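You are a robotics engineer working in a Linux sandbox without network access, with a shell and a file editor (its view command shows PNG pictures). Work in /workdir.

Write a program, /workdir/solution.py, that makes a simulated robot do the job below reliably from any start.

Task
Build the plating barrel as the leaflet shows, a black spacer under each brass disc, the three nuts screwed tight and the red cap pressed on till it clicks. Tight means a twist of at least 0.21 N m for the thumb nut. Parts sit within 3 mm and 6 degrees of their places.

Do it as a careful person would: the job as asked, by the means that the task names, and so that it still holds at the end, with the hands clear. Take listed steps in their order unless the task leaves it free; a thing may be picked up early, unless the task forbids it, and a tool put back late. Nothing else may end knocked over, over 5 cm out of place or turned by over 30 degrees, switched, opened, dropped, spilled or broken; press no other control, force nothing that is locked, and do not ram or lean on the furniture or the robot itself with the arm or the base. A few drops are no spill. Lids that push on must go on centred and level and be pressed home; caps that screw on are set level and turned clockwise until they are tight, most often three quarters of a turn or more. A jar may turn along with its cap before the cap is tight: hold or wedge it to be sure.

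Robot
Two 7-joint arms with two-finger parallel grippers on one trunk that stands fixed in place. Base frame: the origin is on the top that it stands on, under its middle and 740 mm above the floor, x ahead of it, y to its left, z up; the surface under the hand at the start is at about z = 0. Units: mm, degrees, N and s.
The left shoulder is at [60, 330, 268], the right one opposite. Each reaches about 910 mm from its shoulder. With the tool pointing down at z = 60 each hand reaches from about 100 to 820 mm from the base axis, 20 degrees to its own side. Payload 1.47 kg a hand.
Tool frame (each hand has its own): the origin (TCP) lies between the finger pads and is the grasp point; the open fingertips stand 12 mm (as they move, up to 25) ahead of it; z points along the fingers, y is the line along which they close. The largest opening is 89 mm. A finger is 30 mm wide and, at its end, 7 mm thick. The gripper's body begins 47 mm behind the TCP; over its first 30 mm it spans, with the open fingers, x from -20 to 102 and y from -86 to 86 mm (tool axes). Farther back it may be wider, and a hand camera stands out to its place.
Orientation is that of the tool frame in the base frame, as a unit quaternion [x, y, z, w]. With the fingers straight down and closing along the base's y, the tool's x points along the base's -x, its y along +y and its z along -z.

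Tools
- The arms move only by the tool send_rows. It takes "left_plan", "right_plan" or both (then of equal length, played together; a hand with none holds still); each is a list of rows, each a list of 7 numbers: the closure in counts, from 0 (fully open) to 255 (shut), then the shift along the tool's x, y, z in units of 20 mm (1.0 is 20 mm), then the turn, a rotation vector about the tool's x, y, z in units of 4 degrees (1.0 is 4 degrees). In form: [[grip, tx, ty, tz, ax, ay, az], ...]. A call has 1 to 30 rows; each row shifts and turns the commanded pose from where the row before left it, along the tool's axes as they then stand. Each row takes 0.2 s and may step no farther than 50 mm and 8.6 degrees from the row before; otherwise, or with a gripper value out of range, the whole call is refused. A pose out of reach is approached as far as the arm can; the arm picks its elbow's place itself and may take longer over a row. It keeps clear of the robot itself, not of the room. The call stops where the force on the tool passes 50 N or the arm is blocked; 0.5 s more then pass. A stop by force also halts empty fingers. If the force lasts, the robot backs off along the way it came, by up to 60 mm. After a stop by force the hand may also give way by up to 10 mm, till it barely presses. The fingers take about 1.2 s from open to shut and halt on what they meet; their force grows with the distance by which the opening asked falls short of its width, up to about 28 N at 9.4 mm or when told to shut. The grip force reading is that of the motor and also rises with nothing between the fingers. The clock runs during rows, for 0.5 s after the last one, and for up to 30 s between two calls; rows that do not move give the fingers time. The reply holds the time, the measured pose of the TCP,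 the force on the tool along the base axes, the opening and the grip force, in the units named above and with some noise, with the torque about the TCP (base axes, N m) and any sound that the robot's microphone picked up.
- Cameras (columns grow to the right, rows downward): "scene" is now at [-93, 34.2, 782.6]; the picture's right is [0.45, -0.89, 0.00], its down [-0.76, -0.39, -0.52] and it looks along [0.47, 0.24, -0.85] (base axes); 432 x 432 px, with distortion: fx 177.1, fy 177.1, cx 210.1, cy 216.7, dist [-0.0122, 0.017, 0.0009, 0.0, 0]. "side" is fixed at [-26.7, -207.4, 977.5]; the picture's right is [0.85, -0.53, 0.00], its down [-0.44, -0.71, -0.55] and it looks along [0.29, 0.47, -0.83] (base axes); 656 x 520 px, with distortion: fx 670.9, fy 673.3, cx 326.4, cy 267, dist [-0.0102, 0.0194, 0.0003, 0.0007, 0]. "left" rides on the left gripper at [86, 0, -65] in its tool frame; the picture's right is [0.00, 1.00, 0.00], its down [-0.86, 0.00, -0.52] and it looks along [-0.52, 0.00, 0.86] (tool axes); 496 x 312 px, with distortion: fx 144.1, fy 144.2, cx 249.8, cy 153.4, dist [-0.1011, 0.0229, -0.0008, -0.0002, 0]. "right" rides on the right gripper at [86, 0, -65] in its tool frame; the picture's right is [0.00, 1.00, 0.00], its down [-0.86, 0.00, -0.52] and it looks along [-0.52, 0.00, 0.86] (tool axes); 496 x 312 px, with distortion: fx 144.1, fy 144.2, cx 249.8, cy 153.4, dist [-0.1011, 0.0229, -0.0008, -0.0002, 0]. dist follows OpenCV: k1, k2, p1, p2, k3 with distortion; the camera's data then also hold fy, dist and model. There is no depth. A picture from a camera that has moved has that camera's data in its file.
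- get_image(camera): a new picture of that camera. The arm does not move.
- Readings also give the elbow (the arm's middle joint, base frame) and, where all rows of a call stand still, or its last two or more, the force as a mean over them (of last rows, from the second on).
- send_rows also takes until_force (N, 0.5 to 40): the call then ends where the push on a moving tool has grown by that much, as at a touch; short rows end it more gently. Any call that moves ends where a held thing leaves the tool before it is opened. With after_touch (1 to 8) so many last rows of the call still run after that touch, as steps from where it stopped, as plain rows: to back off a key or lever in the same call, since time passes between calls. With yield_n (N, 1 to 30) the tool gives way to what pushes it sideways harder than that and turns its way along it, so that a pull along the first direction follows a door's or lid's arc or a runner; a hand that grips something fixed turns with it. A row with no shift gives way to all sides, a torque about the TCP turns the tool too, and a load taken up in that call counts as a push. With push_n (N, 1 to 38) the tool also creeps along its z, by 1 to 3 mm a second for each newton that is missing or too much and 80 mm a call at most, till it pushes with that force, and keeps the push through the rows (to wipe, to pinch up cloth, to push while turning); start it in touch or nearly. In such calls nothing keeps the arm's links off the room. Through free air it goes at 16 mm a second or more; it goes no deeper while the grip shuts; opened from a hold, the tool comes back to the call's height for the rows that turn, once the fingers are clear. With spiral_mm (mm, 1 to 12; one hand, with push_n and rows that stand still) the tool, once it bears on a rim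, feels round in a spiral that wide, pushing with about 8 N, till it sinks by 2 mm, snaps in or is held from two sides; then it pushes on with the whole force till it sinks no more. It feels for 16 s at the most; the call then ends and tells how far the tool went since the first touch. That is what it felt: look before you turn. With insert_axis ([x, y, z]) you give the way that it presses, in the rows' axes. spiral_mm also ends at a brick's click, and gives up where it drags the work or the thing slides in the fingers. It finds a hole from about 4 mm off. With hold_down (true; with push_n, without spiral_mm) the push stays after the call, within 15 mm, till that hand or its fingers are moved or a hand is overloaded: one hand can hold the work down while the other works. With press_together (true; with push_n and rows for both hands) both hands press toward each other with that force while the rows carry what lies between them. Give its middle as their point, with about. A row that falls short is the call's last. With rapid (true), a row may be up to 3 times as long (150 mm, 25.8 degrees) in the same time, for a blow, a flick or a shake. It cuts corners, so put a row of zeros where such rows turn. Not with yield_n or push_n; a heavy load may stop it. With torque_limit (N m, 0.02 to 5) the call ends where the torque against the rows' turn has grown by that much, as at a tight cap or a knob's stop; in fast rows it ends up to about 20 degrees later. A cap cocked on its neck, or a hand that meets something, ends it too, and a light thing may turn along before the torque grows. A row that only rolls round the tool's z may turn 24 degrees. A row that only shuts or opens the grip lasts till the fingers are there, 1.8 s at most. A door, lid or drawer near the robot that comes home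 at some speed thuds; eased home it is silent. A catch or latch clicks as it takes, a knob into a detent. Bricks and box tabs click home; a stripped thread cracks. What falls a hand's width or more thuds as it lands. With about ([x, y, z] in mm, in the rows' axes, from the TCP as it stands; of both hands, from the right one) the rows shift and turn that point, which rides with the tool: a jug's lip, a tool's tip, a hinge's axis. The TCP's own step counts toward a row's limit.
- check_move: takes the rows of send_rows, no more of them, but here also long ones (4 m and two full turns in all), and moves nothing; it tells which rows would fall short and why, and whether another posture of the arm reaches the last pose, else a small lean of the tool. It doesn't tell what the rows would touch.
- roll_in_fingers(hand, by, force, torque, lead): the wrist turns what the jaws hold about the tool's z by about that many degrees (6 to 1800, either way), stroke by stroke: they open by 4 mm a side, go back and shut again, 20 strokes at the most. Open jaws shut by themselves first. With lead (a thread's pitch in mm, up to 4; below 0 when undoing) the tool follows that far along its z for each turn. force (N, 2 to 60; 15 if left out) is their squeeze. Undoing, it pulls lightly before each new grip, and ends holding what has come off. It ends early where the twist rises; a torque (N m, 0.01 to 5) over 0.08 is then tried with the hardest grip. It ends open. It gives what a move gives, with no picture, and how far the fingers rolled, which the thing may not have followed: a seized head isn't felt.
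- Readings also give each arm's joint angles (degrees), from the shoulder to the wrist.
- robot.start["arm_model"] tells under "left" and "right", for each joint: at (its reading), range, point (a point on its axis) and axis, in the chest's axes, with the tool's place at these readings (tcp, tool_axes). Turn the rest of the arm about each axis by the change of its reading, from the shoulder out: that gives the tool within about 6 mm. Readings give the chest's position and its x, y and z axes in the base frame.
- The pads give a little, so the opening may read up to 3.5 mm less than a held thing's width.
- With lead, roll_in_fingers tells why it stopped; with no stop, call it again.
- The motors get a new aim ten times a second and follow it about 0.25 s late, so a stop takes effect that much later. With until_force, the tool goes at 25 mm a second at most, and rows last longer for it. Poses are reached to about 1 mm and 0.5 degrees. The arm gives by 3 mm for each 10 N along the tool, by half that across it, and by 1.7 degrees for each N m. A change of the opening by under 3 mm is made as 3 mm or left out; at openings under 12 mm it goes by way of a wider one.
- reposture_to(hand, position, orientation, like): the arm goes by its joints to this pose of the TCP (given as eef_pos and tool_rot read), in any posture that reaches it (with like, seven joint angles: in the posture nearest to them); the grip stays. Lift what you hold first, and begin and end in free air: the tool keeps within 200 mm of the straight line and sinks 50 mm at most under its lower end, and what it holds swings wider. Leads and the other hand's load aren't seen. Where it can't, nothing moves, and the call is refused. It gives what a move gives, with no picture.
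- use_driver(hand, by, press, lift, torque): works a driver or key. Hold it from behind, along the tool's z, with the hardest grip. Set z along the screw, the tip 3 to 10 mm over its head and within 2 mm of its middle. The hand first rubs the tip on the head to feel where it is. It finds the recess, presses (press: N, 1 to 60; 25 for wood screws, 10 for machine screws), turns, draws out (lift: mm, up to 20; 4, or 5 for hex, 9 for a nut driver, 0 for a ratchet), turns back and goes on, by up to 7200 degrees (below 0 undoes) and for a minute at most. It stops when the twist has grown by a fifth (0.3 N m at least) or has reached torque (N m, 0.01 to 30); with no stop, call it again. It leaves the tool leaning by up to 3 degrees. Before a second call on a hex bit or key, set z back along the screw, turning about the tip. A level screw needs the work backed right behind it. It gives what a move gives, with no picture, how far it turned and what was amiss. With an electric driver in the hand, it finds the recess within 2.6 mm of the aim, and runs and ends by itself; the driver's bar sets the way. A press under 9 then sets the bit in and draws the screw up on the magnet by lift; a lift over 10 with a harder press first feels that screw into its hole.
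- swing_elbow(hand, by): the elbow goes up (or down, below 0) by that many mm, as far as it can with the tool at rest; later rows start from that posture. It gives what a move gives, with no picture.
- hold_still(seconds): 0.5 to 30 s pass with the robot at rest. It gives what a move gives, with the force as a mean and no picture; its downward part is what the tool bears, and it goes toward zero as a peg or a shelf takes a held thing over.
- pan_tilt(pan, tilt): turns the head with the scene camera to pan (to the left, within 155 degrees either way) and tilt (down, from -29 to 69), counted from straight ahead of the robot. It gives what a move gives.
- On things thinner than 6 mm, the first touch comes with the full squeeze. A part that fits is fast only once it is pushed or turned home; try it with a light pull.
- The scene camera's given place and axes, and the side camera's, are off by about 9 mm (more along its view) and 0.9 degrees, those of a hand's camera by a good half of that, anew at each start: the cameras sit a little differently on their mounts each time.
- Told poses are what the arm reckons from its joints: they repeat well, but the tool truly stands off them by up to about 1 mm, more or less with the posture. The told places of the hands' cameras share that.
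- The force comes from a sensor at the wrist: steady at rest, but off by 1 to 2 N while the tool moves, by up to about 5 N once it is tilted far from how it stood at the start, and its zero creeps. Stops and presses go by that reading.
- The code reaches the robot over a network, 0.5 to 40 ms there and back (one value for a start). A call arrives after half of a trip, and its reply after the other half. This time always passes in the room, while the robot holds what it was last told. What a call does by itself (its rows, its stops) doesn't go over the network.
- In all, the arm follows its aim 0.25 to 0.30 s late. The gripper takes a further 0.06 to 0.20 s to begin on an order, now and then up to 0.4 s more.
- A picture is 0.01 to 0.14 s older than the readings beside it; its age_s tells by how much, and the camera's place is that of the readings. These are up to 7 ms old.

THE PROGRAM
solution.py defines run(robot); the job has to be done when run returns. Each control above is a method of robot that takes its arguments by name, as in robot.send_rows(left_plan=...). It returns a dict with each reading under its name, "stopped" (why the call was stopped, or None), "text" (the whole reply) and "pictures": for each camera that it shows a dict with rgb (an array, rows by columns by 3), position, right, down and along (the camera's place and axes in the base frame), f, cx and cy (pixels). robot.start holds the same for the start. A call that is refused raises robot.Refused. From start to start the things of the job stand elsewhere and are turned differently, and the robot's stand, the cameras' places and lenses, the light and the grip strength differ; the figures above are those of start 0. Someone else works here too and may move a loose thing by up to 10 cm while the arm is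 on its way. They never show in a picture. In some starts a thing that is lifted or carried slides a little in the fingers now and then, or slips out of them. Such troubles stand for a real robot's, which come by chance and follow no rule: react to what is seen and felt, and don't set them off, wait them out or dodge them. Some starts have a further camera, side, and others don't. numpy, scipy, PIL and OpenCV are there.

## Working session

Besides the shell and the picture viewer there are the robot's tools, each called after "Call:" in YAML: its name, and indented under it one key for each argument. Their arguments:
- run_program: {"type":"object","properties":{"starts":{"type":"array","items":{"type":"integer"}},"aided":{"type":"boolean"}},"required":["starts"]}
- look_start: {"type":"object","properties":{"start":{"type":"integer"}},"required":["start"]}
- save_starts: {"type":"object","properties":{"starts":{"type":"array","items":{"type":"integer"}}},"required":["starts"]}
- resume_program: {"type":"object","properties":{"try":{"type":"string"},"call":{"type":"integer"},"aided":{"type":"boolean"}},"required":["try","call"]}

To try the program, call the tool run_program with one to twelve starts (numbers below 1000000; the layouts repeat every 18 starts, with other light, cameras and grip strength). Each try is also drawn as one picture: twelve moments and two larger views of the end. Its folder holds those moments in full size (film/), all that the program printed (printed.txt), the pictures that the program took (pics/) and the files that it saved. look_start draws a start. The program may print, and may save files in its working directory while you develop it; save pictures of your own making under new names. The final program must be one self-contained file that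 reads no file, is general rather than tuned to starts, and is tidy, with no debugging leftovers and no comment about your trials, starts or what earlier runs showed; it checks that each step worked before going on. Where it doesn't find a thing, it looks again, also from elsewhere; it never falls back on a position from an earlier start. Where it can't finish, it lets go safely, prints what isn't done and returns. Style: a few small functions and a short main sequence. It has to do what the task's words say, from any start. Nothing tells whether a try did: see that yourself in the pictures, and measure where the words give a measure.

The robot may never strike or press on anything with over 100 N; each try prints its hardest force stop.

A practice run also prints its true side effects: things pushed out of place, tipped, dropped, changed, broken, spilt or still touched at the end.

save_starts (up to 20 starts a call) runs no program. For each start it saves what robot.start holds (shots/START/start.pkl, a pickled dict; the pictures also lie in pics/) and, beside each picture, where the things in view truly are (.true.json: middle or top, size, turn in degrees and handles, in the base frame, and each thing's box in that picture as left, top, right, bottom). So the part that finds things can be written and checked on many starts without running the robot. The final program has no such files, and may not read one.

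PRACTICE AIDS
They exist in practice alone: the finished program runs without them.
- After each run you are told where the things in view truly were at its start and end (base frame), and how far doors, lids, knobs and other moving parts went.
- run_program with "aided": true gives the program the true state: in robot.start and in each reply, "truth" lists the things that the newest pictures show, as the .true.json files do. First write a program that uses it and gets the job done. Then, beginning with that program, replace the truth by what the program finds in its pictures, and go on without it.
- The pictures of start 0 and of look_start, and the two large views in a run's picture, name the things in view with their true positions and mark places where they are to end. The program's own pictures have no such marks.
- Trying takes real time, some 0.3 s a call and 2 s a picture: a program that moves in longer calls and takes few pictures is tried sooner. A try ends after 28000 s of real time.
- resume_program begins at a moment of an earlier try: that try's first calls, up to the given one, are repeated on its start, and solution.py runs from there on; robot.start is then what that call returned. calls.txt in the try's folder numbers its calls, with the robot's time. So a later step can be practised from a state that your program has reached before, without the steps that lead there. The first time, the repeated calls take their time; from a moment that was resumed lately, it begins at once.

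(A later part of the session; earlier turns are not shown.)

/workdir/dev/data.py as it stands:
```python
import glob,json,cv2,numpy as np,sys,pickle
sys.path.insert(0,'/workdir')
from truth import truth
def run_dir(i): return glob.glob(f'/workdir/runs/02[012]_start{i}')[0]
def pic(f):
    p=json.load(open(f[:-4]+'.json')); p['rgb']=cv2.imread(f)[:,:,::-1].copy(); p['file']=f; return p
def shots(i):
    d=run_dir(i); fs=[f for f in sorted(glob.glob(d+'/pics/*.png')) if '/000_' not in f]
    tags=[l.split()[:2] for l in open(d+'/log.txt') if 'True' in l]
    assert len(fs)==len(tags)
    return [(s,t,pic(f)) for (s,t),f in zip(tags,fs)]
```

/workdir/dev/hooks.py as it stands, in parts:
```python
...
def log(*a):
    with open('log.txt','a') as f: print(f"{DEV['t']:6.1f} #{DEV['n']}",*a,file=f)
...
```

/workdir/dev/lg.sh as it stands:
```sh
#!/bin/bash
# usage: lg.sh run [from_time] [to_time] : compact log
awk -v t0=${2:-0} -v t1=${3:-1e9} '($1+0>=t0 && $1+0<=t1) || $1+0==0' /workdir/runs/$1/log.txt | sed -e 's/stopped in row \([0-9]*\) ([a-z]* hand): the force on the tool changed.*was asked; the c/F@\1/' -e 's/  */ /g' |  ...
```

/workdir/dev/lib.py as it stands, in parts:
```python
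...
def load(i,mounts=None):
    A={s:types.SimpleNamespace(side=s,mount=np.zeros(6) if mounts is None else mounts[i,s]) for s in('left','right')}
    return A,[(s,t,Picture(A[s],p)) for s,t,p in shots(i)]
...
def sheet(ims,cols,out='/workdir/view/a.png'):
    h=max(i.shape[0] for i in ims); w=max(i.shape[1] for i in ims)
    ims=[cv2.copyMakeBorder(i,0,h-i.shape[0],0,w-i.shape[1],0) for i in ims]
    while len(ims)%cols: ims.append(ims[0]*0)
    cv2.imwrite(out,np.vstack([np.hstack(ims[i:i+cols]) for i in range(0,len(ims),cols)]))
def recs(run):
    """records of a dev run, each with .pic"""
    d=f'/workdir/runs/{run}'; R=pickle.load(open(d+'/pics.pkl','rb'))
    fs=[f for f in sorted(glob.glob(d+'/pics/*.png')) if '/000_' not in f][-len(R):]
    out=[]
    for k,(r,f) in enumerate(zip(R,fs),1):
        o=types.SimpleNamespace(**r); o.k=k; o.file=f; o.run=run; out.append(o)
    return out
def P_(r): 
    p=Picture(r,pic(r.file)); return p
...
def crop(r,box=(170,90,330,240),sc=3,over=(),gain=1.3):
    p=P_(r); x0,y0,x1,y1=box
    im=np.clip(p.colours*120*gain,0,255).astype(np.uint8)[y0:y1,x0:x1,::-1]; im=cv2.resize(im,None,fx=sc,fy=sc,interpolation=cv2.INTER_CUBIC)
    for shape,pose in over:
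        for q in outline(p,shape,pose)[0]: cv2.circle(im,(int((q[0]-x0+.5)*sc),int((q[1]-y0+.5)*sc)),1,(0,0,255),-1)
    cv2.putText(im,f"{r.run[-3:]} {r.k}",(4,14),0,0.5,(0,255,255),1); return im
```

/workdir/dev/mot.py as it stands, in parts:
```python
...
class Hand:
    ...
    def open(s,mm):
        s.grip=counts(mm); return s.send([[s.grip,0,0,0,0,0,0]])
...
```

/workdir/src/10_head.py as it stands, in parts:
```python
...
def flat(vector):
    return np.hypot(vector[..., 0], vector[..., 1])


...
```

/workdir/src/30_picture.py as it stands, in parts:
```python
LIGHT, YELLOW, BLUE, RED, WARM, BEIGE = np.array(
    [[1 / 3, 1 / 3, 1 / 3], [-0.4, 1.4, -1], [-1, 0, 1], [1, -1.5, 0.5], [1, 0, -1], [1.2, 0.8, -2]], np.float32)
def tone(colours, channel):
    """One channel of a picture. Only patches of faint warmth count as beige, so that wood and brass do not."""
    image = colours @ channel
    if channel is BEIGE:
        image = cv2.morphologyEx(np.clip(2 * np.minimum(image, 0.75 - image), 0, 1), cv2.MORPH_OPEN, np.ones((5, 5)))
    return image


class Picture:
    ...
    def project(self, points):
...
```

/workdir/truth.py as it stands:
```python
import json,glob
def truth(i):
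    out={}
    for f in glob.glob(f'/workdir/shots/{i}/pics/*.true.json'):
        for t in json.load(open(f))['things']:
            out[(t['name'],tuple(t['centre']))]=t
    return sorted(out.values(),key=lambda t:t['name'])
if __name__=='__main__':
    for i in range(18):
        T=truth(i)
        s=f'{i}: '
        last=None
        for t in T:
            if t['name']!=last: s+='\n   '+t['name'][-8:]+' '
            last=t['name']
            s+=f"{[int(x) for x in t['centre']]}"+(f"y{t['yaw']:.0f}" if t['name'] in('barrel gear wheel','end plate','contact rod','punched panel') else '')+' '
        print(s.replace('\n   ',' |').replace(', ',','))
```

```bash
cd /workdir; for r in runs/0[1-4]*/; do if [ -f $r/log.txt ]; then n=$(grep -cE "LEFT|thud" $r/log.txt); if [ $n -gt 0 ]; then case $r in *041*) continue;; esac; echo "== $r"; grep -E -B3 "LEFT|thud" $r/log.txt | cut -c1-150 | grep -E "LEFT|thud|hover|held" | head -8; fi; fi; done 2>/dev/null | head -120
```

```text
== runs/024_start7/
 293.8 #200 hover disc r [ 478 -246    0] h=75 lean=0 cost=1.1
 301.3 #205   held disc 35.5
 304.7 #207   ! r [ 475.7 -249.   290.7] F [ 0.  -0.2 -0.5] T [0.06, 0.03, -0.01] op 2.4 stopped in row 6 (right hand): the held thing left the tool; 
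== runs/030_start13/
 714.6 #63   ! r [ 159.1 -134.9  260.2] F [ 0.2 -0.6  0.6] T [0.09, 0.03, 0.01] op 0.0  LEFT
== runs/033_start4/
  99.3 #53 hover cap r [ 372 -246   18] h=15 lean=0 cost=1.0
 106.2 #59   held cap 18.8
 110.1 #62   ! r [ 371.4 -249.6  289.5] F [0.1 0.  0. ] T [0.01, -0.01, 0.0] op 24.4 thud 
 118.9 #68 hover bush r [ 92 -36   0] h=-15 lean=20 cost=2.7
 125.6 #74   held bush 32.0
 129.4 #77   ! r [ 93.7 -32.1 289.7] F [ 0.1 -0.2 -0.2] T [0.05, 0.01, -0.01] op 37.6 thud 
== runs/033_start8/
  95.8 #51 hover cap l [ 325 -134   18] h=-60 lean=0 cost=0.0
 102.7 #57   held cap 18.9
 106.6 #60   ! l [ 324.5 -139.9  290.3] F [-0.5  0.  -0.1] T [0.0, -0.08, 0.0] op 24.8 thud 
 114.3 #66 hover bush l [310 -86   6] h=-15 lean=20 cost=2.2
 121.2 #72   held bush 31.6
 125.2 #75   ! l [307.9 -82.7 289.8] F [-0.7  0.6  0.1] T [-0.08, -0.11, 0.03] op 36.7 thud 
== runs/034_start4/
  95.8 #53 hover cap r [ 372 -246   18] h=15 lean=0 cost=1.0
 102.5 #59   held cap 18.8
 106.4 #62   ! r [ 372.4 -250.1  289.8] F [ 0.4 -0.1 -0.2] T [0.02, 0.04, 0.0] op 24.4 thud 
 115.0 #68 hover bush r [ 90 -34   0] h=-15 lean=20 cost=2.7
 121.7 #74   held bush 32.0
 125.7 #77   ! r [ 93.3 -33.3 289.5] F [ 0.  -0.3 -0.1] T [0.05, 0.0, -0.01] op 37.6 thud 
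 134.7 #83 hover nut r [ 152 -156    0] h=60 lean=20 cost=1.4
 141.3 #89   held nut 29.7
== runs/034_start8/
  95.0 #51 hover cap l [ 325 -134   18] h=-60 lean=0 cost=0.0
 102.1 #57   held cap 18.9
 106.8 #60   ! l [ 322.6 -135.   289.3] F [-0.2  0.2  0.8] T [-0.03, -0.01, 0.0] op 24.8 thud 
 114.5 #66 hover bush l [310 -86   6] h=-15 lean=20 cost=2.2
 122.2 #72   held bush 31.6
 126.1 #75   ! l [308.5 -82.9 290.1] F [-0.2  0.6 -0.2] T [-0.08, -0.03, 0.04] op 36.7 thud 
 141.3 #83 hover nut r [ 434 -264    0] h=15 lean=0 cost=1.1
 148.6 #89   held nut 29.7
== runs/036_start8/
 105.3 #57 hover spacer l [424 -46   0] h=-45 lean=0 cost=0.0
 115.0 #64   held spacer 17.6
 117.1 #66   ! l [435.9 -39.  255.8] F [0.  0.2 0.5] T [-0.03, 0.02, 0.0] op 22.7 thud 
 168.6 #99 hover nut r [ 434 -262    0] h=15 lean=0 cost=0.1
 179.3 #106   held nut 29.7
 181.0 #108   ! r [ 439.9 -261.9  249.1] F [ 0.3 -0.2  0.3] T [0.03, 0.05, -0.01] op 35.6 thud 
 544.1 #330   held panel 4.9
 546.0 #332   ! l [274.6 294.1 242.4] F [ 0.4  0.2 -0.1] T [-0.01, 0.07, 0.0] op 10.0 thud 
== runs/039_start32/
 101.5 #53 hover rod r [ 340 -343    8] h=-9 lean=0 cost=2.2
 108.6 #59   ! r [ 340.4 -348.4  168.3] F [ 0.5  0.1 -0.3] T [0.0, 0.08, 0.0] op 0.0  LEFT
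== runs/040_start25/
 314.0 #213 hover disc r [ 460 -306    0] h=45 lean=0 cost=0.8
 324.2 #220   ! r [ 460.6 -310.3  249.5] F [ 0.4  0.  -0.7] T [0.0, 0.07, 0.0] op 0.0  LEFT
 392.6 #271 hover disc r [ 476 -244    0] h=75 lean=0 cost=1.1
 402.3 #278   ! r [ 474.3 -246.8  290.5] F [0.3 0.1 0.2] T [-0.02, 0.04, -0.01] op 0.0 thud LEFT
== runs/040_start26/
 417.6 #296 hover panel l [298 296   8] h=-86 lean=0 cost=3.8
 426.3 #303   ! l [296.7 297.6 270.3] F [ 0.2 -0.3 -0.6] T [0.04, 0.03, 0.0] op 0.0  LEFT
== runs/040_start33/
  99.0 #50 hover rod l [368  45   9] h=-45 lean=0 cost=0.1
 107.2 #57   ! l [367.3  41.7 289.5] F [-0.9  0.1 -0.3] T [-0.01, -0.14, 0.0] op 0.0  LEFT
== runs/040_start36/
 391.4 #270   held panel 4.8
 394.2 #271   ! l [247.7 245.3 290. ] F [0.5 0.9 0.2] T [-0.15, 0.06, 0.02] op 0.0  LEFT
```

```bash
cd /workdir; cat dev/x8.py; cat dev/t49.py; cat dev/t43.py; cat dev/mock.py; nproc; free -g
```

```text
def listing(name):
    T=DEV['truth']; T=T['things'] if isinstance(T,dict) else T
    return [np.array([*t['centre'],t['yaw'],t['tilt']],float) for t in T if name in t['name']]
def run(robot):
    robot=Spy(robot); b=Bench(robot); b.survey(); rng=np.random.default_rng(int(abs(b.wheel.pose[0]*100)))
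    pickle.dump({k:robot.start[k] for k in('arm_model','chest position')},open('model.pkl','wb'))
    persist_=_persist; persist_(b,fit_rod); seen=[]; drops=[]; dragged=0
    for name,n in (('panel',5),('spacer',2),('disc',2)):
        for k in range(n):
            try:
                goal=Thing(name,b.wheel.at(*52*unit(SLOTS[k])[:2],16,SLOTS[k]+90) if name=='panel' else b.wheel.at(0,0,78))
                rise=Arm.rise; Arm.rise=lambda s,z=TRAVEL: rise(s,z) if not b.hold else None
                try: pick(b,routes(b,goal)[0])
                finally: Arm.rise=rise
                h=b.hold; a=h.arm; start=h.thing.pose.copy(); mode=rng.choice(['rise','fly'],p=[0.6,0.4])
                others=[t.pose.copy() for t in b.named(name)]
                if mode=='rise':
                    a.slide(at_height(a.pos,rng.uniform(a.pos[2]-10,290)),a.rot@turn(rng.normal(0,1.5,3))); top=h.pose()[2]; a.fingers(h.width+4)
                else:
                    a.rise(); top=h.pose()[2]; way=at_height(goal.pose,290)-a.pos; rows=a.rows(a.pos+way,step=40); cut=rng.integers(0,len(rows))
                    for r in rows[cut:]: r[0]=float((88.8-h.width-6)/0.35)
                    a.send(rows); a.grip=rows[-1][0]
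                b.hold=None; a.rise(); a.fingers(88); n0=len(DEV['pics']); found=None
                for c in (start[:3],b.wheel.pose[:3]):
                    for roll in (-100,0,100):
                        heading=bearing(c-a.shoulder)+roll; out=c-30*unit(heading)-a.shoulder
                        if a.fly(at_height(a.shoulder+unit(bearing(out))*np.clip(flat(out),220,600),TRAVEL),pointing(heading)):
                            a.look()
                            new=[t for t in listing(name) if all(flat(t[:2]-o[:2])>8 or t[4]%180>8 and name=='panel' for o in others) and all(np.linalg.norm(t[:3]-s[:3])>6 for s in seen)]
                            if new: found=new[0]
                    if found is not None and flat(found[:2]-c[:2])<170: break
                if found is None: print(name,mode,f"{top:.0f} none"); continue
                seen.append(found); drops.append((name,found,n0,len(DEV['pics']))); pickle.dump(drops,open('drops.pkl','wb'))
                gap=[f"{t.name}{t.distance(found[:3]*[1,1,0]):.0f}" for t in b.things if t.name in('rack','tray','wheel','leaflet','plate','base') and t.distance(found[:3]*[1,1,0])<55]
                print(name[:2],mode,f"{top:.0f}: d{flat(found[:2]-start[:2]):.0f} z{found[2]:.0f} t{found[4]:.0f}",*gap)
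                if name=='panel' and found[2]<4 and not gap and not dragged:
                    KINDS['dab']=Kind([(0,0,1,5)],ring(1,5,1),LIGHT,-14,5,None,15,(0,)); t=Thing('dab',[*found[:2],0,0]); dragged=1
                    p=hover(b,plans(b,t),0); a=p.arm; a.fingers(0); a.slide(p.pos+20*UP); a.lower(p.pos-3*UP,10,4)
                    r=a.slide(a.pos+40*unit(bearing(found[:3]-b.wheel.pose[:3])),step=4,push_n=6); f=a.force; a.rise(150); a.look()
                    t=min(listing('panel'),key=lambda t:flat(t[:2]-found[:2])); print('DRAG',t-found,f); seen.append(t); a.rise()
            except Trouble as e: print(name,e)
from lib import *
ims=[]
for run,ks in (('040_start26',(65,66,67)),('040_start36',(61,75)),('040_start25',(69,70,71,73))):
    R=recs(run); ims+=[crop(R[k-1],(0,0,496,250),1.3) for k in ks]
sheet(ims,3)
from lib import *
from mock import Mock
Mock.check_move=lambda s,**k:{'text':''}
def locate(*a,**k): pass
def locate_panel(*a,**k): pass
Arm.look=lambda s:None
def fingers(s,o): s.grip=255.; s.robot.state[s.side+'_opening']=s.opening=o or B.plan.thing.kind.width
Arm.fingers=fingers
_h=hover
def hover(b,o,*a):
    p=_h(b,o,*a); print('   hover',p.thing.name,p.arm.side,p.thing.pose,p.heading%360,p.lean,round(p.cost,1),p.pos); return p
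def seek(b,t):
    if t not in b.things: b.things.append(t)
    print('  seek',t.name,t.pose)
import lib; lib.seek=seek; lib.hover=hover; lib.locate=locate; lib.locate_panel=locate_panel
for run,i in (('034_start4',4),('034_start8',8)):
  R=recs(run)
  for name in ('lying spacer','upturned nut','upturned cap','upturned bush','lying panel','lying rod'):
    B=b=Bench(Mock(i)); b.things=[Thing(n,p) for n,p in R[20].things]; b.wheel=b.named('wheel')[0]; b.rod_hole=b.named('tray')[0].at(-84,62,9)
    base=name.split()[-1]; old=b.named(base)[0]; b.things.remove(old)
    sp=next(free_spots(b,'bush',old.pose[:3])); t=Thing(name,[*sp.pose[:3],70]); print(run,name,t.pose); t0=time.time()
    try: recover(b,t)
    except Trouble as e: print('TROUBLE',e)
    print('  time',round(time.time()-t0,1))
import pickle,numpy as np,sys
sys.path.insert(0,'/workdir')
from scipy.spatial.transform import Rotation
from truth import truth
class Mock:
    class Refused(Exception): pass
    def __init__(s,i):
        s.start=pickle.load(open(f'/workdir/shots/{i}/start.pkl','rb')); s.start['truth']=truth(i); s.state=dict(s.start); s.log=[]
    def reposture_to(s,hand,position,orientation,like):
        s.log.append((hand,np.array(s.state[hand+'_joint angles']),np.array(like)))
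        s.state.update({hand+'_eef_pos':position,hand+'_tool_rot':orientation,hand+'_joint angles':like,'stopped':None}); return dict(s.state)
    def get_image(s,camera): return dict(s.state)
    def send_rows(s,**k):
        for h in ('left','right'):
            for r in k.get(h+'_plan',[]):
                R=Rotation.from_quat(s.state[h+'_tool_rot']); s.state[h+'_eef_pos']=np.array(s.state[h+'_eef_pos'])+R.apply(np.array(r[1:4])*20)
                s.state[h+'_tool_rot']=(R*Rotation.from_rotvec(np.array(r[4:])*4,degrees=True)).as_quat()
        return dict(s.state)
2
               total        used        free      shared  buff/cache   available
Mem:               3           0           3           0           0           3
Swap:              0           0           0
```

```bash
cd /workdir; cat > dev/t50.py <<'EOF'
from lib import *
for s in (0,1,2,3,4,6,7,8,14,15):
    run=f'041_start{s}'; D=pickle.load(open(f'/workdir/runs/{run}/drops.pkl','rb'))
    for name,f,a,b in D:
        if name=='panel': print(run,f,a,b)
R=recs('041_start0'); T=R[30].truth; T=T['things'] if isinstance(T,dict) else T
for t in T:
    if 'panel' in t['name']: print(t)
EOF
python3 dev/t50.py
```

```text
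041_start0 [325. 366.   3. -46.  90.] 25 28
041_start0 [186. 422.  56. 154.  90.] 29 32
041_start0 [169. 768.   3.  31.  90.] 33 39
041_start0 [ 292. 1360. -737.  -55.   90.] 41 47
041_start0 [ 280.  374.   24. -160.   67.] 48 51
041_start1 [205. 346.  24. 115.  90.] 25 28
041_start1 [112. 481.  53. -70.   0.] 29 32
041_start1 [ 197.  329.   11. -154.   90.] 33 39
041_start1 [158. 408.   3. 126.  90.] 40 43
041_start1 [ 291.  454.    3. -119.   90.] 44 47
041_start2 [185. 221.   8. -44.  90.] 25 28
041_start2 [ 236.  394.   24. -168.   90.] 29 32
041_start2 [279. 203.  61. -97.   0.] 33 36
041_start2 [319. 309.  69. -90.  17.] 37 40
041_start2 [385. 315.  72. -91.  28.] 41 44
041_start3 [ 285.  146.    3. -110.   90.] 64 66
041_start3 [192. 129.   3.  98.  90.] 67 70
041_start3 [ 169. -207.    8.  -22.   90.] 71 77
041_start3 [ 351.  189.   63. -108.   23.] 78 81
041_start3 [ 220.  242.   53. -107.    3.] 82 85
041_start4 [206. 211.  53. -84.   0.] 25 28
041_start4 [189.  62.  24. -84.  90.] 29 32
041_start4 [229. 306.   8.  84.  90.] 33 36
041_start4 [274. 219.  53. -84.   0.] 37 40
041_start4 [413.  82.   3. 166.  90.] 41 47
041_start6 [249. 246.  61. -85.  18.] 25 28
041_start6 [249. 255.  53. -86.   0.] 29 32
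041_start6 [282. 260.  53. -86.   0.] 33 36
041_start6 [275. 496.   9. -17.  90.] 37 43
041_start6 [216. 187.  12. -72.  90.] 44 47
041_start7 [172. 202.   3. -82.  90.] 25 28
041_start7 [207. 251.  27.  98.  94.] 29 32
041_start7 [314. 201.  62. -87.  19.] 33 36
041_start7 [312. 211.  53. -87.   0.] 38 41
041_start8 [264. 291.  53. -85.   2.] 25 28
041_start8 [236. 480.  24. -94.  90.] 29 35
041_start8 [301. 255.  56.  94. 120.] 36 39
041_start8 [296. 250.  35.   5.  90.] 40 43
041_start8 [317. 285.  39. -91.  84.] 44 47
041_start14 [121. -21.  53. -88.   0.] 25 28
041_start14 [156. -44.  56.   7.  90.] 29 32
041_start14 [248. -37.  56. -86.  90.] 33 36
041_start14 [ 322. -201.   61.  -76.    0.] 37 43
041_start14 [215. -35.  35. 175.  90.] 44 47
041_start15 [289. 592.  13. 143.  90.] 25 31
041_start15 [196. 526.   9.  58.  90.] 32 35
041_start15 [272. 422.  56. -76.  90.] 36 39
041_start15 [ 241.  405.   35. -163.   90.] 40 43
041_start15 [290. 507.   3. 158.  90.] 44 47
{'name': 'punched panel', 'centre': [186.0, 422.0, 56.0], 'size': [48.0, 5.0, 90.0], 'yaw': 154.0, 'tilt': 90, 'foot_top_z': [32.0, 80.0]}
{'name': 'punched panel', 'centre': [325.0, 366.0, 3.0], 'size': [48.0, 5.0, 90.0], 'yaw': -46.0, 'tilt': 90, 'foot_top_z': [0.0, 5.0]}
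{'name': 'punched panel', 'centre': [263.0, 430.0, 53.0], 'size': [48.0, 5.0, 90.0], 'yaw': -77.0, 'tilt': 0, 'foot_top_z': [8.0, 98.0]}
{'name': 'punched panel', 'centre': [298.0, 440.0, 53.0], 'size': [48.0, 5.0, 90.0], 'yaw': -77.0, 'tilt': 3, 'foot_top_z': [8.0, 98.0]}
{'name': 'punched panel', 'centre': [329.0, 446.0, 53.0], 'size': [48.0, 5.0, 90.0], 'yaw': -77.0, 'tilt': 0, 'foot_top_z': [8.0, 98.0]}
{'name': 'punched panel', 'centre': [362.0, 454.0, 53.0], 'size': [48.0, 5.0, 90.0], 'yaw': -77.0, 'tilt': 0, 'foot_top_z': [8.0, 98.0]}
```

```bash
cd /workdir; cat > dev/t51.py <<'EOF'
from lib import *
ims=[]
for s in (0,1,2,3,4,6,7,8,14,15):
    run=f'041_start{s}'; D=pickle.load(open(f'/workdir/runs/{run}/drops.pkl','rb')); R=recs(run)
    for name,f,a,b in D:
        if name!='panel' or f[2]<0 or (f[4]<4): continue
        ps=[P_(r) for r in R[a:b]]; k=int(np.argmin([flat(p.project(f[:3])-[248,95]) for p in ps])); c=ps[k].project(f[:3]).astype(int)
        x0=int(np.clip(c[0]-55,0,386)); y0=int(np.clip(c[1]-45,0,222))
        im=crop(R[a+k],(x0,y0,x0+110,y0+90),2.3); cv2.putText(im,f"z{f[2]:.0f} t{f[4]:.0f}",(4,30),0,0.5,(0,0,255),1); ims.append(im)
print(len(ims)); sheet(ims,7)
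EOF
python3 dev/t51.py
```

```text
37
```

View /workdir/view/a.png

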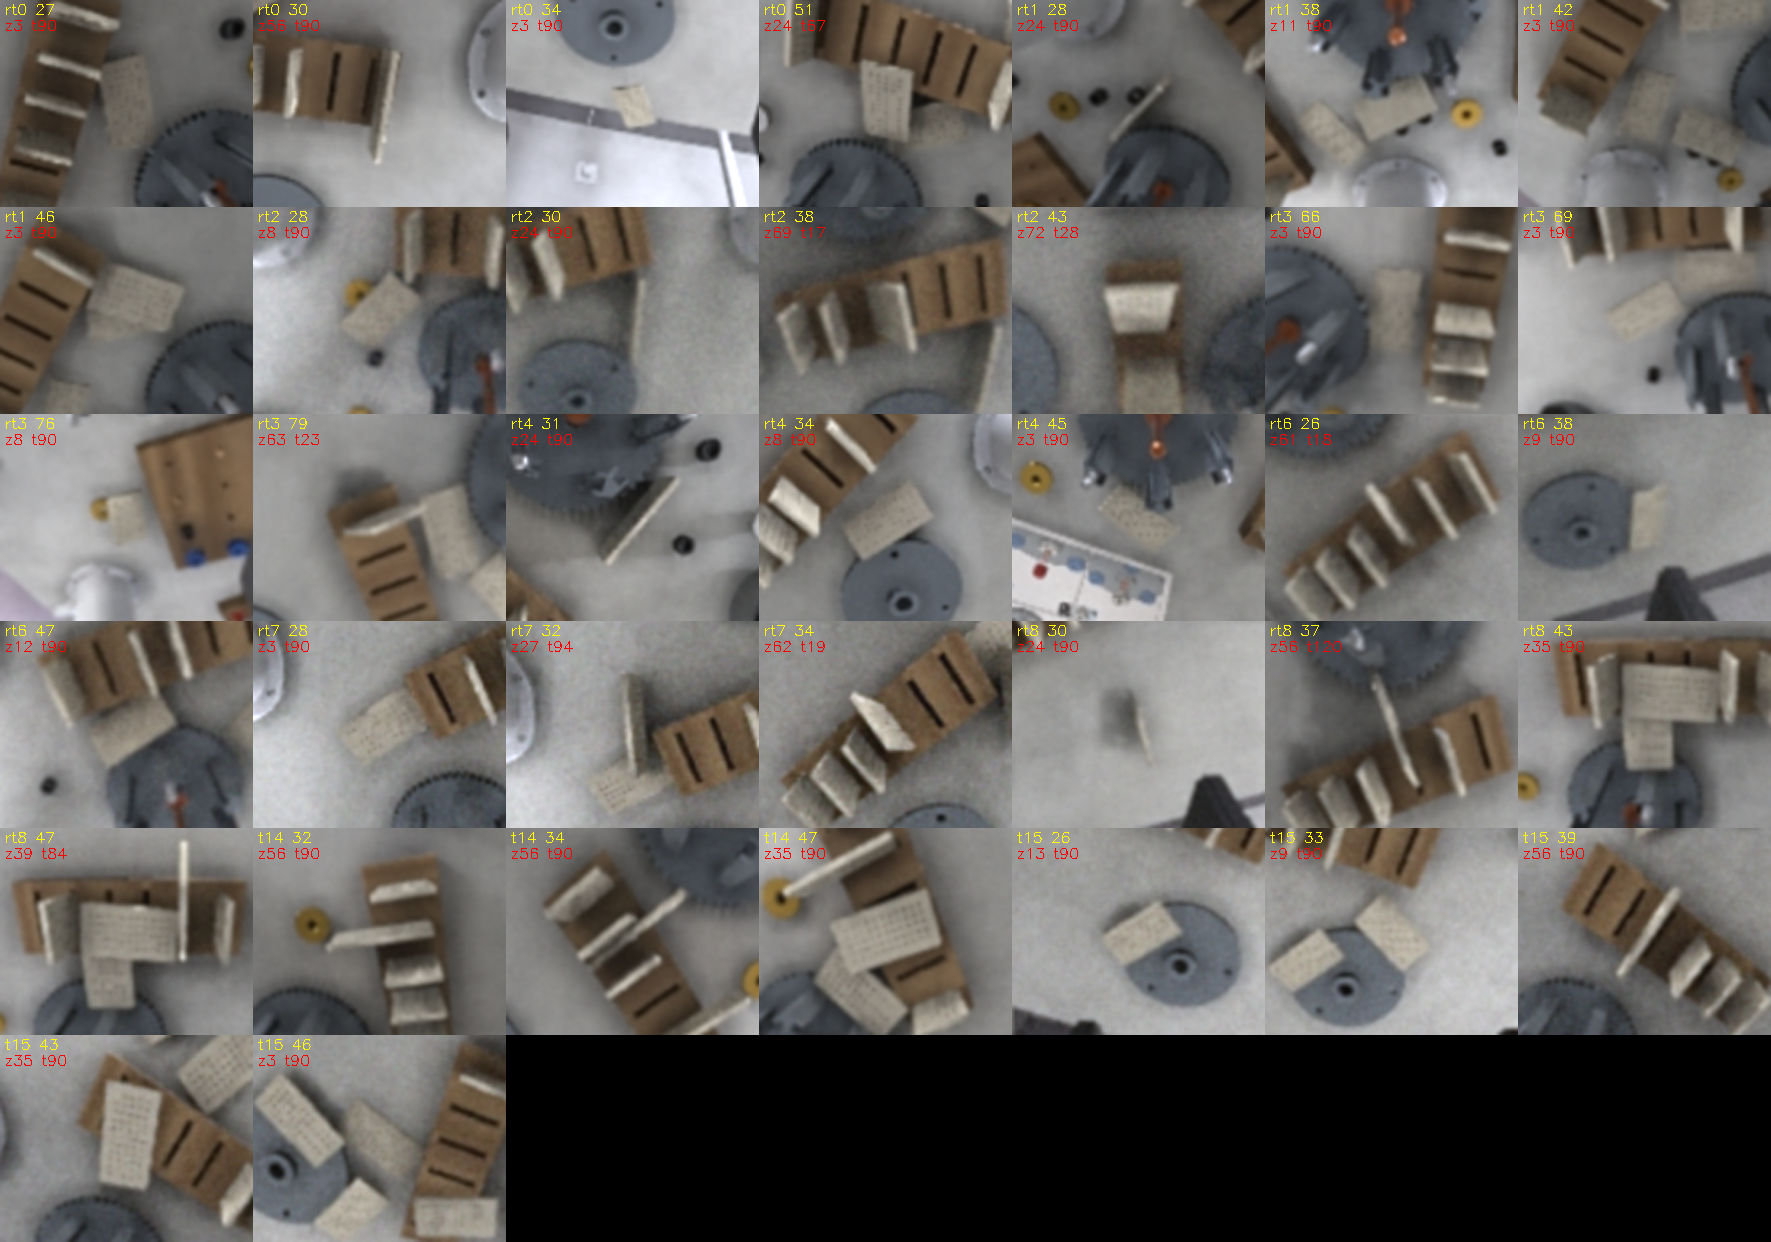

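```bash
cd /workdir; dev/lg.sh 036_start8 530 900 190 | head -70; cat dev/x7.py; ls runs | grep -E "^03[5-7]"; grep -l "lying.*panel" runs/03*/log.txt runs/040*/log.txt
```

```text
 535.2 #323 hover panel l [265 294 8] h=-85 lean=0 cost=4.7
 536.8 #325 locate rack pic60 moved [ 0.4 -0. -0.5] score 0.30 support 0.41 
 536.8 #325 scan pic60 shift 0.4 score 0.04
 544.1 #330 held panel 4.9
 546.0 #332 ! l [274.6 294.1 242.4] F [ 0.4 0.2 -0.1] T [-0.01, 0.07, 0.0] op 10.0 thud 
 556.7 #340 TROUBLE neither hand can get there ['close_views', 'approach', 'g', 'hover']
 556.7 #340 TROUBLE neither hand can get there ['close_views', 'approach', 'g', 'hover']
 556.7 #340 TROUBLE neither hand can get there ['close_views', 'approach', 'g', 'hover']
 556.7 #340 JUDGE lying panel [430 304 0 104] pics[61, 62, 63] -> lying panel [420.2 309.7 0. 134.9] 0.17 true [401. 303. 8. -86. 0.]
 556.7 #340 TROUBLE neither hand can get there ['close_views', 'approach', 'g', 'hover']
 556.7 #340 TROUBLE neither hand can get there ['close_views', 'approach', 'g', 'hover']
 556.7 #340 TROUBLE neither hand can get there ['close_views', 'approach', 'g', 'hover']
 556.7 #340 JUDGE lying panel [204 284 0 104] pics[63, 61, 62] -> lying panel [209.4 277.3 0. 186.9] 0.17 true [231. 290. 8. -86. 0.]
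 556.7 #340 TROUBLE neither hand can get there ['close_views', 'approach', 'g', 'hover']
 556.7 #340 TROUBLE neither hand can get there ['close_views', 'approach', 'g', 'hover']
 556.7 #340 TROUBLE neither hand can get there ['close_views', 'approach', 'g', 'hover']
 556.7 #340 JUDGE lying panel [260 346 0 4] pics[61, 63, 62] -> lying panel [253.1 336.9 0. 177.2] 0.08 true [231. 290. 8. -86. 0.]
 591.4 #361 TROUBLE neither hand can get there ['close_views', 'approach', 'g', 'hover']
 591.4 #361 TROUBLE neither hand can get there ['close_views', 'approach', 'g', 'hover']
 591.4 #361 TROUBLE neither hand can get there ['close_views', 'approach', 'g', 'hover']
 591.4 #361 JUDGE lying panel [438 304 0 96] pics[65, 61, 62] -> lying panel [430.9 306.9 0. 433.2] 0.17 true [401. 303. 8. -86. 0.]
 591.4 #361 TROUBLE neither hand can get there ['close_views', 'approach', 'g', 'hover']
 591.4 #361 TROUBLE neither hand can get there ['close_views', 'approach', 'g', 'hover']
 591.4 #361 TROUBLE neither hand can get there ['close_views', 'approach', 'g', 'hover']
 591.4 #361 JUDGE lying panel [ 378 -150 0 104] pics[72, 67, 71] -> lying panel [ 371. -158. 0. 158.7] 0.12 true [333. 298. 8. -86. 0.]
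 601.6 #364 hover lying panel r [ 272 -236 18] h=168 lean=-35 cost=5.0
 612.2 #371 hover lying panel r [ 272 -236 18] h=-12 lean=0 cost=0.6
 617.9 #377 hover lying panel r [ 272 -236 18] h=-12 lean=20 cost=1.7
 619.8 #379 JUDGE lying panel [ 272 -236 18 168] pics[74, 75, 76] -> lying panel [ 277.2 -226.7 18. 175.8] 0.17 true [231. 290. 8. -86. 0.]
 619.8 #379 STEP drop rod
 625.0 #383 hover rod r [294 -24 9] h=60 lean=0 cost=0.1
 626.4 #385 locate rod pic77 moved [ 2.7 -4.4 0. ] score 0.40 support 0.57 err [-0.2 -0.2 1. ]
 633.2 #390 held rod 10.0
 635.1 #392 ! r [316.8 -14.1 240.6] F [0.2 0.1 0.2] T [-0.01, 0.06, 0.0] op 14.9 thud 
 659.0 #403 hover lying rod r [252 -40 18] h=16 lean=-35 cost=3.6
 665.6 #410 hover lying rod r [252 -40 18] h=16 lean=0 cost=1.2
 671.1 #416 hover lying rod r [252 -40 18] h=16 lean=20 cost=1.9
 673.1 #418 JUDGE lying rod [252 -40 18 196] pics[81, 82, 83] -> lying rod [249.9 -41. 18. 195. ] 0.40 true [251. -40. 15. -75. 89.]
 677.5 #422 hover lying rod r [249 -41 18] h=15 lean=0 cost=1.3
 688.9 #428 held lying rod 9.7
 693.6 #430 hover lying rod r [380 -2 0] h=90 lean=0 cost=0.7
 721.3 #445 hover lying rod r [382 0 0] h=92 lean=-35 cost=3.4
 728.0 #452 hover lying rod r [382 0 0] h=92 lean=0 cost=0.8
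 742.3 #461 hover lying rod l [382 0 0] h=-88 lean=20 cost=2.9
 744.3 #463 JUDGE lying rod [382 0 0 272] pics[87, 88, 89] -> lying rod [381.7 -0.7 0. 270.9] 0.41 true [382. -1. -9. 1. 93.]
 749.0 #467 hover lying rod l [381 0 0] h=-89 lean=40 cost=5.3
 760.3 #473 held lying rod 10.0
 763.8 #475 hover rod l [296 -29 9] h=-30 lean=-53.400000000000006 cost=4.4
 796.0 #492 hover rod l [296 -29 9] h=-60 lean=-35 cost=2.4
 801.8 #499 hover rod l [296 -29 9] h=-60 lean=0 cost=0.1
 806.4 #505 hover rod l [296 -29 9] h=-60 lean=20 cost=1.4
 807.8 #507 JUDGE rod [296 -29 9 285] pics[93, 94, 95] -> rod [297. -28.8 9. 285. ] 0.45 true [297. -29. 9. 51. 0.]
 807.8 #507 STEP drop nut
 812.6 #511 hover nut l [ 218 -220 18] h=-90 lean=-20 cost=1.6
 815.2 #514 locate nut pic96 moved [-1.5 -1.7 0. ] score 0.94 support 0.92 
 822.7 #519 held nut 29.7
 824.6 #521 ! l [ 219.6 -190.7 231.7] F [0.2 0. 0.3] T [0.04, 0.04, -0.01] op 34.8 thud 
 828.3 #523 refused reposture_to it found no way there; nothing moved
 829.7 #525 refused reposture_to it found no way there; nothing moved
 835.9 #528 hover nut l [ 404 -232 0] h=-45 lean=-35 cost=2.6
 849.7 #537 hover nut r [ 404 -232 0] h=-30 lean=0 cost=1.8
 855.1 #543 hover nut r [ 404 -232 0] h=-30 lean=20 cost=2.0
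 857.1 #545 JUDGE nut [ 404 -232 0 0] pics[98, 99, 100] -> upturned nut [ 404.4 -230.8 0. 0. ] 0.68 true None
 861.9 #549 hover upturned nut r [ 404 -230 0] h=-15 lean=-50 cost=4.5
 874.8 #556 held upturned nut 29.7
 881.6 #558 hover lying nut r [ 100 -122 0] h=-180 lean=40 cost=5.0
import os
fallen("upturned a", ring(9,16,1), LIGHT, 18, 2, "lying spacer", 8, 9, 90)
fallen("upturned b", ring(15,16,1), LIGHT, 29.6, 5, "lying nut", 10.5, 15, 90)
fallen("upturned c", ring(9.5,20,1), LIGHT, 18.8, 4, "lying cap", 10, 9.5, 90)
fallen("upturned d", ring(16,22,1), LIGHT, 32, 12, "lying bush", 17, 16, 90)
_judge=judge
def judge(pictures,suspect,expected):
    name,pose,score=_judge(pictures,suspect,expected); t=true_near(name,pose); base=name.split()[-1]
    if t is None or flat(t[:2]-pose[:2])>15 or base in('rod','panel'): return name,pose,score
    want='lying '+base if 40<t[4]<140 else 'upturned '+base if t[4]>=140 and base!='spacer' else base
    if want!=name:
        log('MISJUDGED',name,'is',want); k=KINDS[want]
        pose,score=search(pictures,k.shape,k.channel,suspect.pose,8,turns_to_try(want)); pose=fit(pictures,k.shape,k.channel,pose,(0,1,3) if 'lying' in want else (0,1))[0]
    return want,pose,max(score,0.31)
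def attempt(b,thing):
    for k in range(3):
        try:
            if b.hold: set_aside(b)
            recover(b,thing); print('recovered',thing.name,true_near(thing.name,thing.pose)); return
        except Trouble as e: print('trouble',e); b.failed.append(b.plan)
        except GiveUp as e: print('giveup',e); return
def run(robot):
  try:
    robot=Spy(robot); b=Bench(robot); b.survey(); rng=np.random.default_rng(1)
    pickle.dump({k:robot.start[k] for k in('arm_model','chest position')},open('model.pkl','wb'))
    holds=list(product(b.arms,(40,-50)))
    if os.getcwd().endswith('start4'):
      for name,fake in (('spacer','a'),('nut','b'),('cap','c'),('bush','d')):
        log('STEP topple',name)
        try:
            pick(b,sorted([p for t in b.named(name) for p in plans(b,t)],key=lambda p:p.cost)); set_aside(b,holds); thing=b.things[-1]
            thing.become('upturned '+fake,thing.pose); pick(b,plans(b,thing,turning_holds(b,thing.name))); b.hold.quarter_turn(); set_aside(b,holds)
        except Trouble as e: print(name,e); b.hold and let_go(b); continue
        attempt(b,thing)
    else:
      for name in ('panel','spacer','nut','panel','rod','nut','spacer','panel'):
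        log('STEP drop',name)
        try:
            P=sorted([p for t in b.named(name) for p in plans(b,t)],key=lambda p:p.cost)
            pick(b,P); h=b.hold; a=h.arm; a.slide(at_height(a.pos,rng.uniform(220,290))+rng.normal(0,15,3)*[1,1,0],a.rot@turn(rng.normal(0,3,3)))
            a.fingers(h.width+5); b.hold=None; robot.hold_still(seconds=2)
        except Trouble as e: print(name,e); continue
        attempt(b,h.thing)
  except Exception: log(traceback.format_exc()); print(traceback.format_exc()[-600:])
035_start18
035_start19
036_start4
036_start8
037_start18
037_start19
runs/036_start8/log.txt
runs/040_start26/log.txt
runs/040_start36/log.txt
```

```bash
cd /workdir; cat > dev/t52.py <<'EOF'
from lib import *
ims=[]
for s,k in ((0,27),(0,51),(1,28),(1,42),(2,38),(3,66),(4,45),(6,26),(7,32),(8,43),(14,34),(15,46)):
    R=recs(f'041_start{s}'); p=P_(R[k-1]); L=np.log(p.colours[:200,90:410])
    a=np.clip(p.colours[:200,90:410]*150,0,255).astype(np.uint8)[:,:,::-1]
    b=tone(np.log(p.colours),BEIGE)[:200,90:410]; raw=L@BEIGE
    ims+=[a,cv2.cvtColor(np.uint8(np.clip(b*400,0,255)),cv2.COLOR_GRAY2BGR),cv2.applyColorMap(np.uint8(np.clip(raw*255,0,255)),cv2.COLORMAP_JET)]
sheet(ims,6)
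EOF
python3 dev/t52.py
```

```text
(no output)
```

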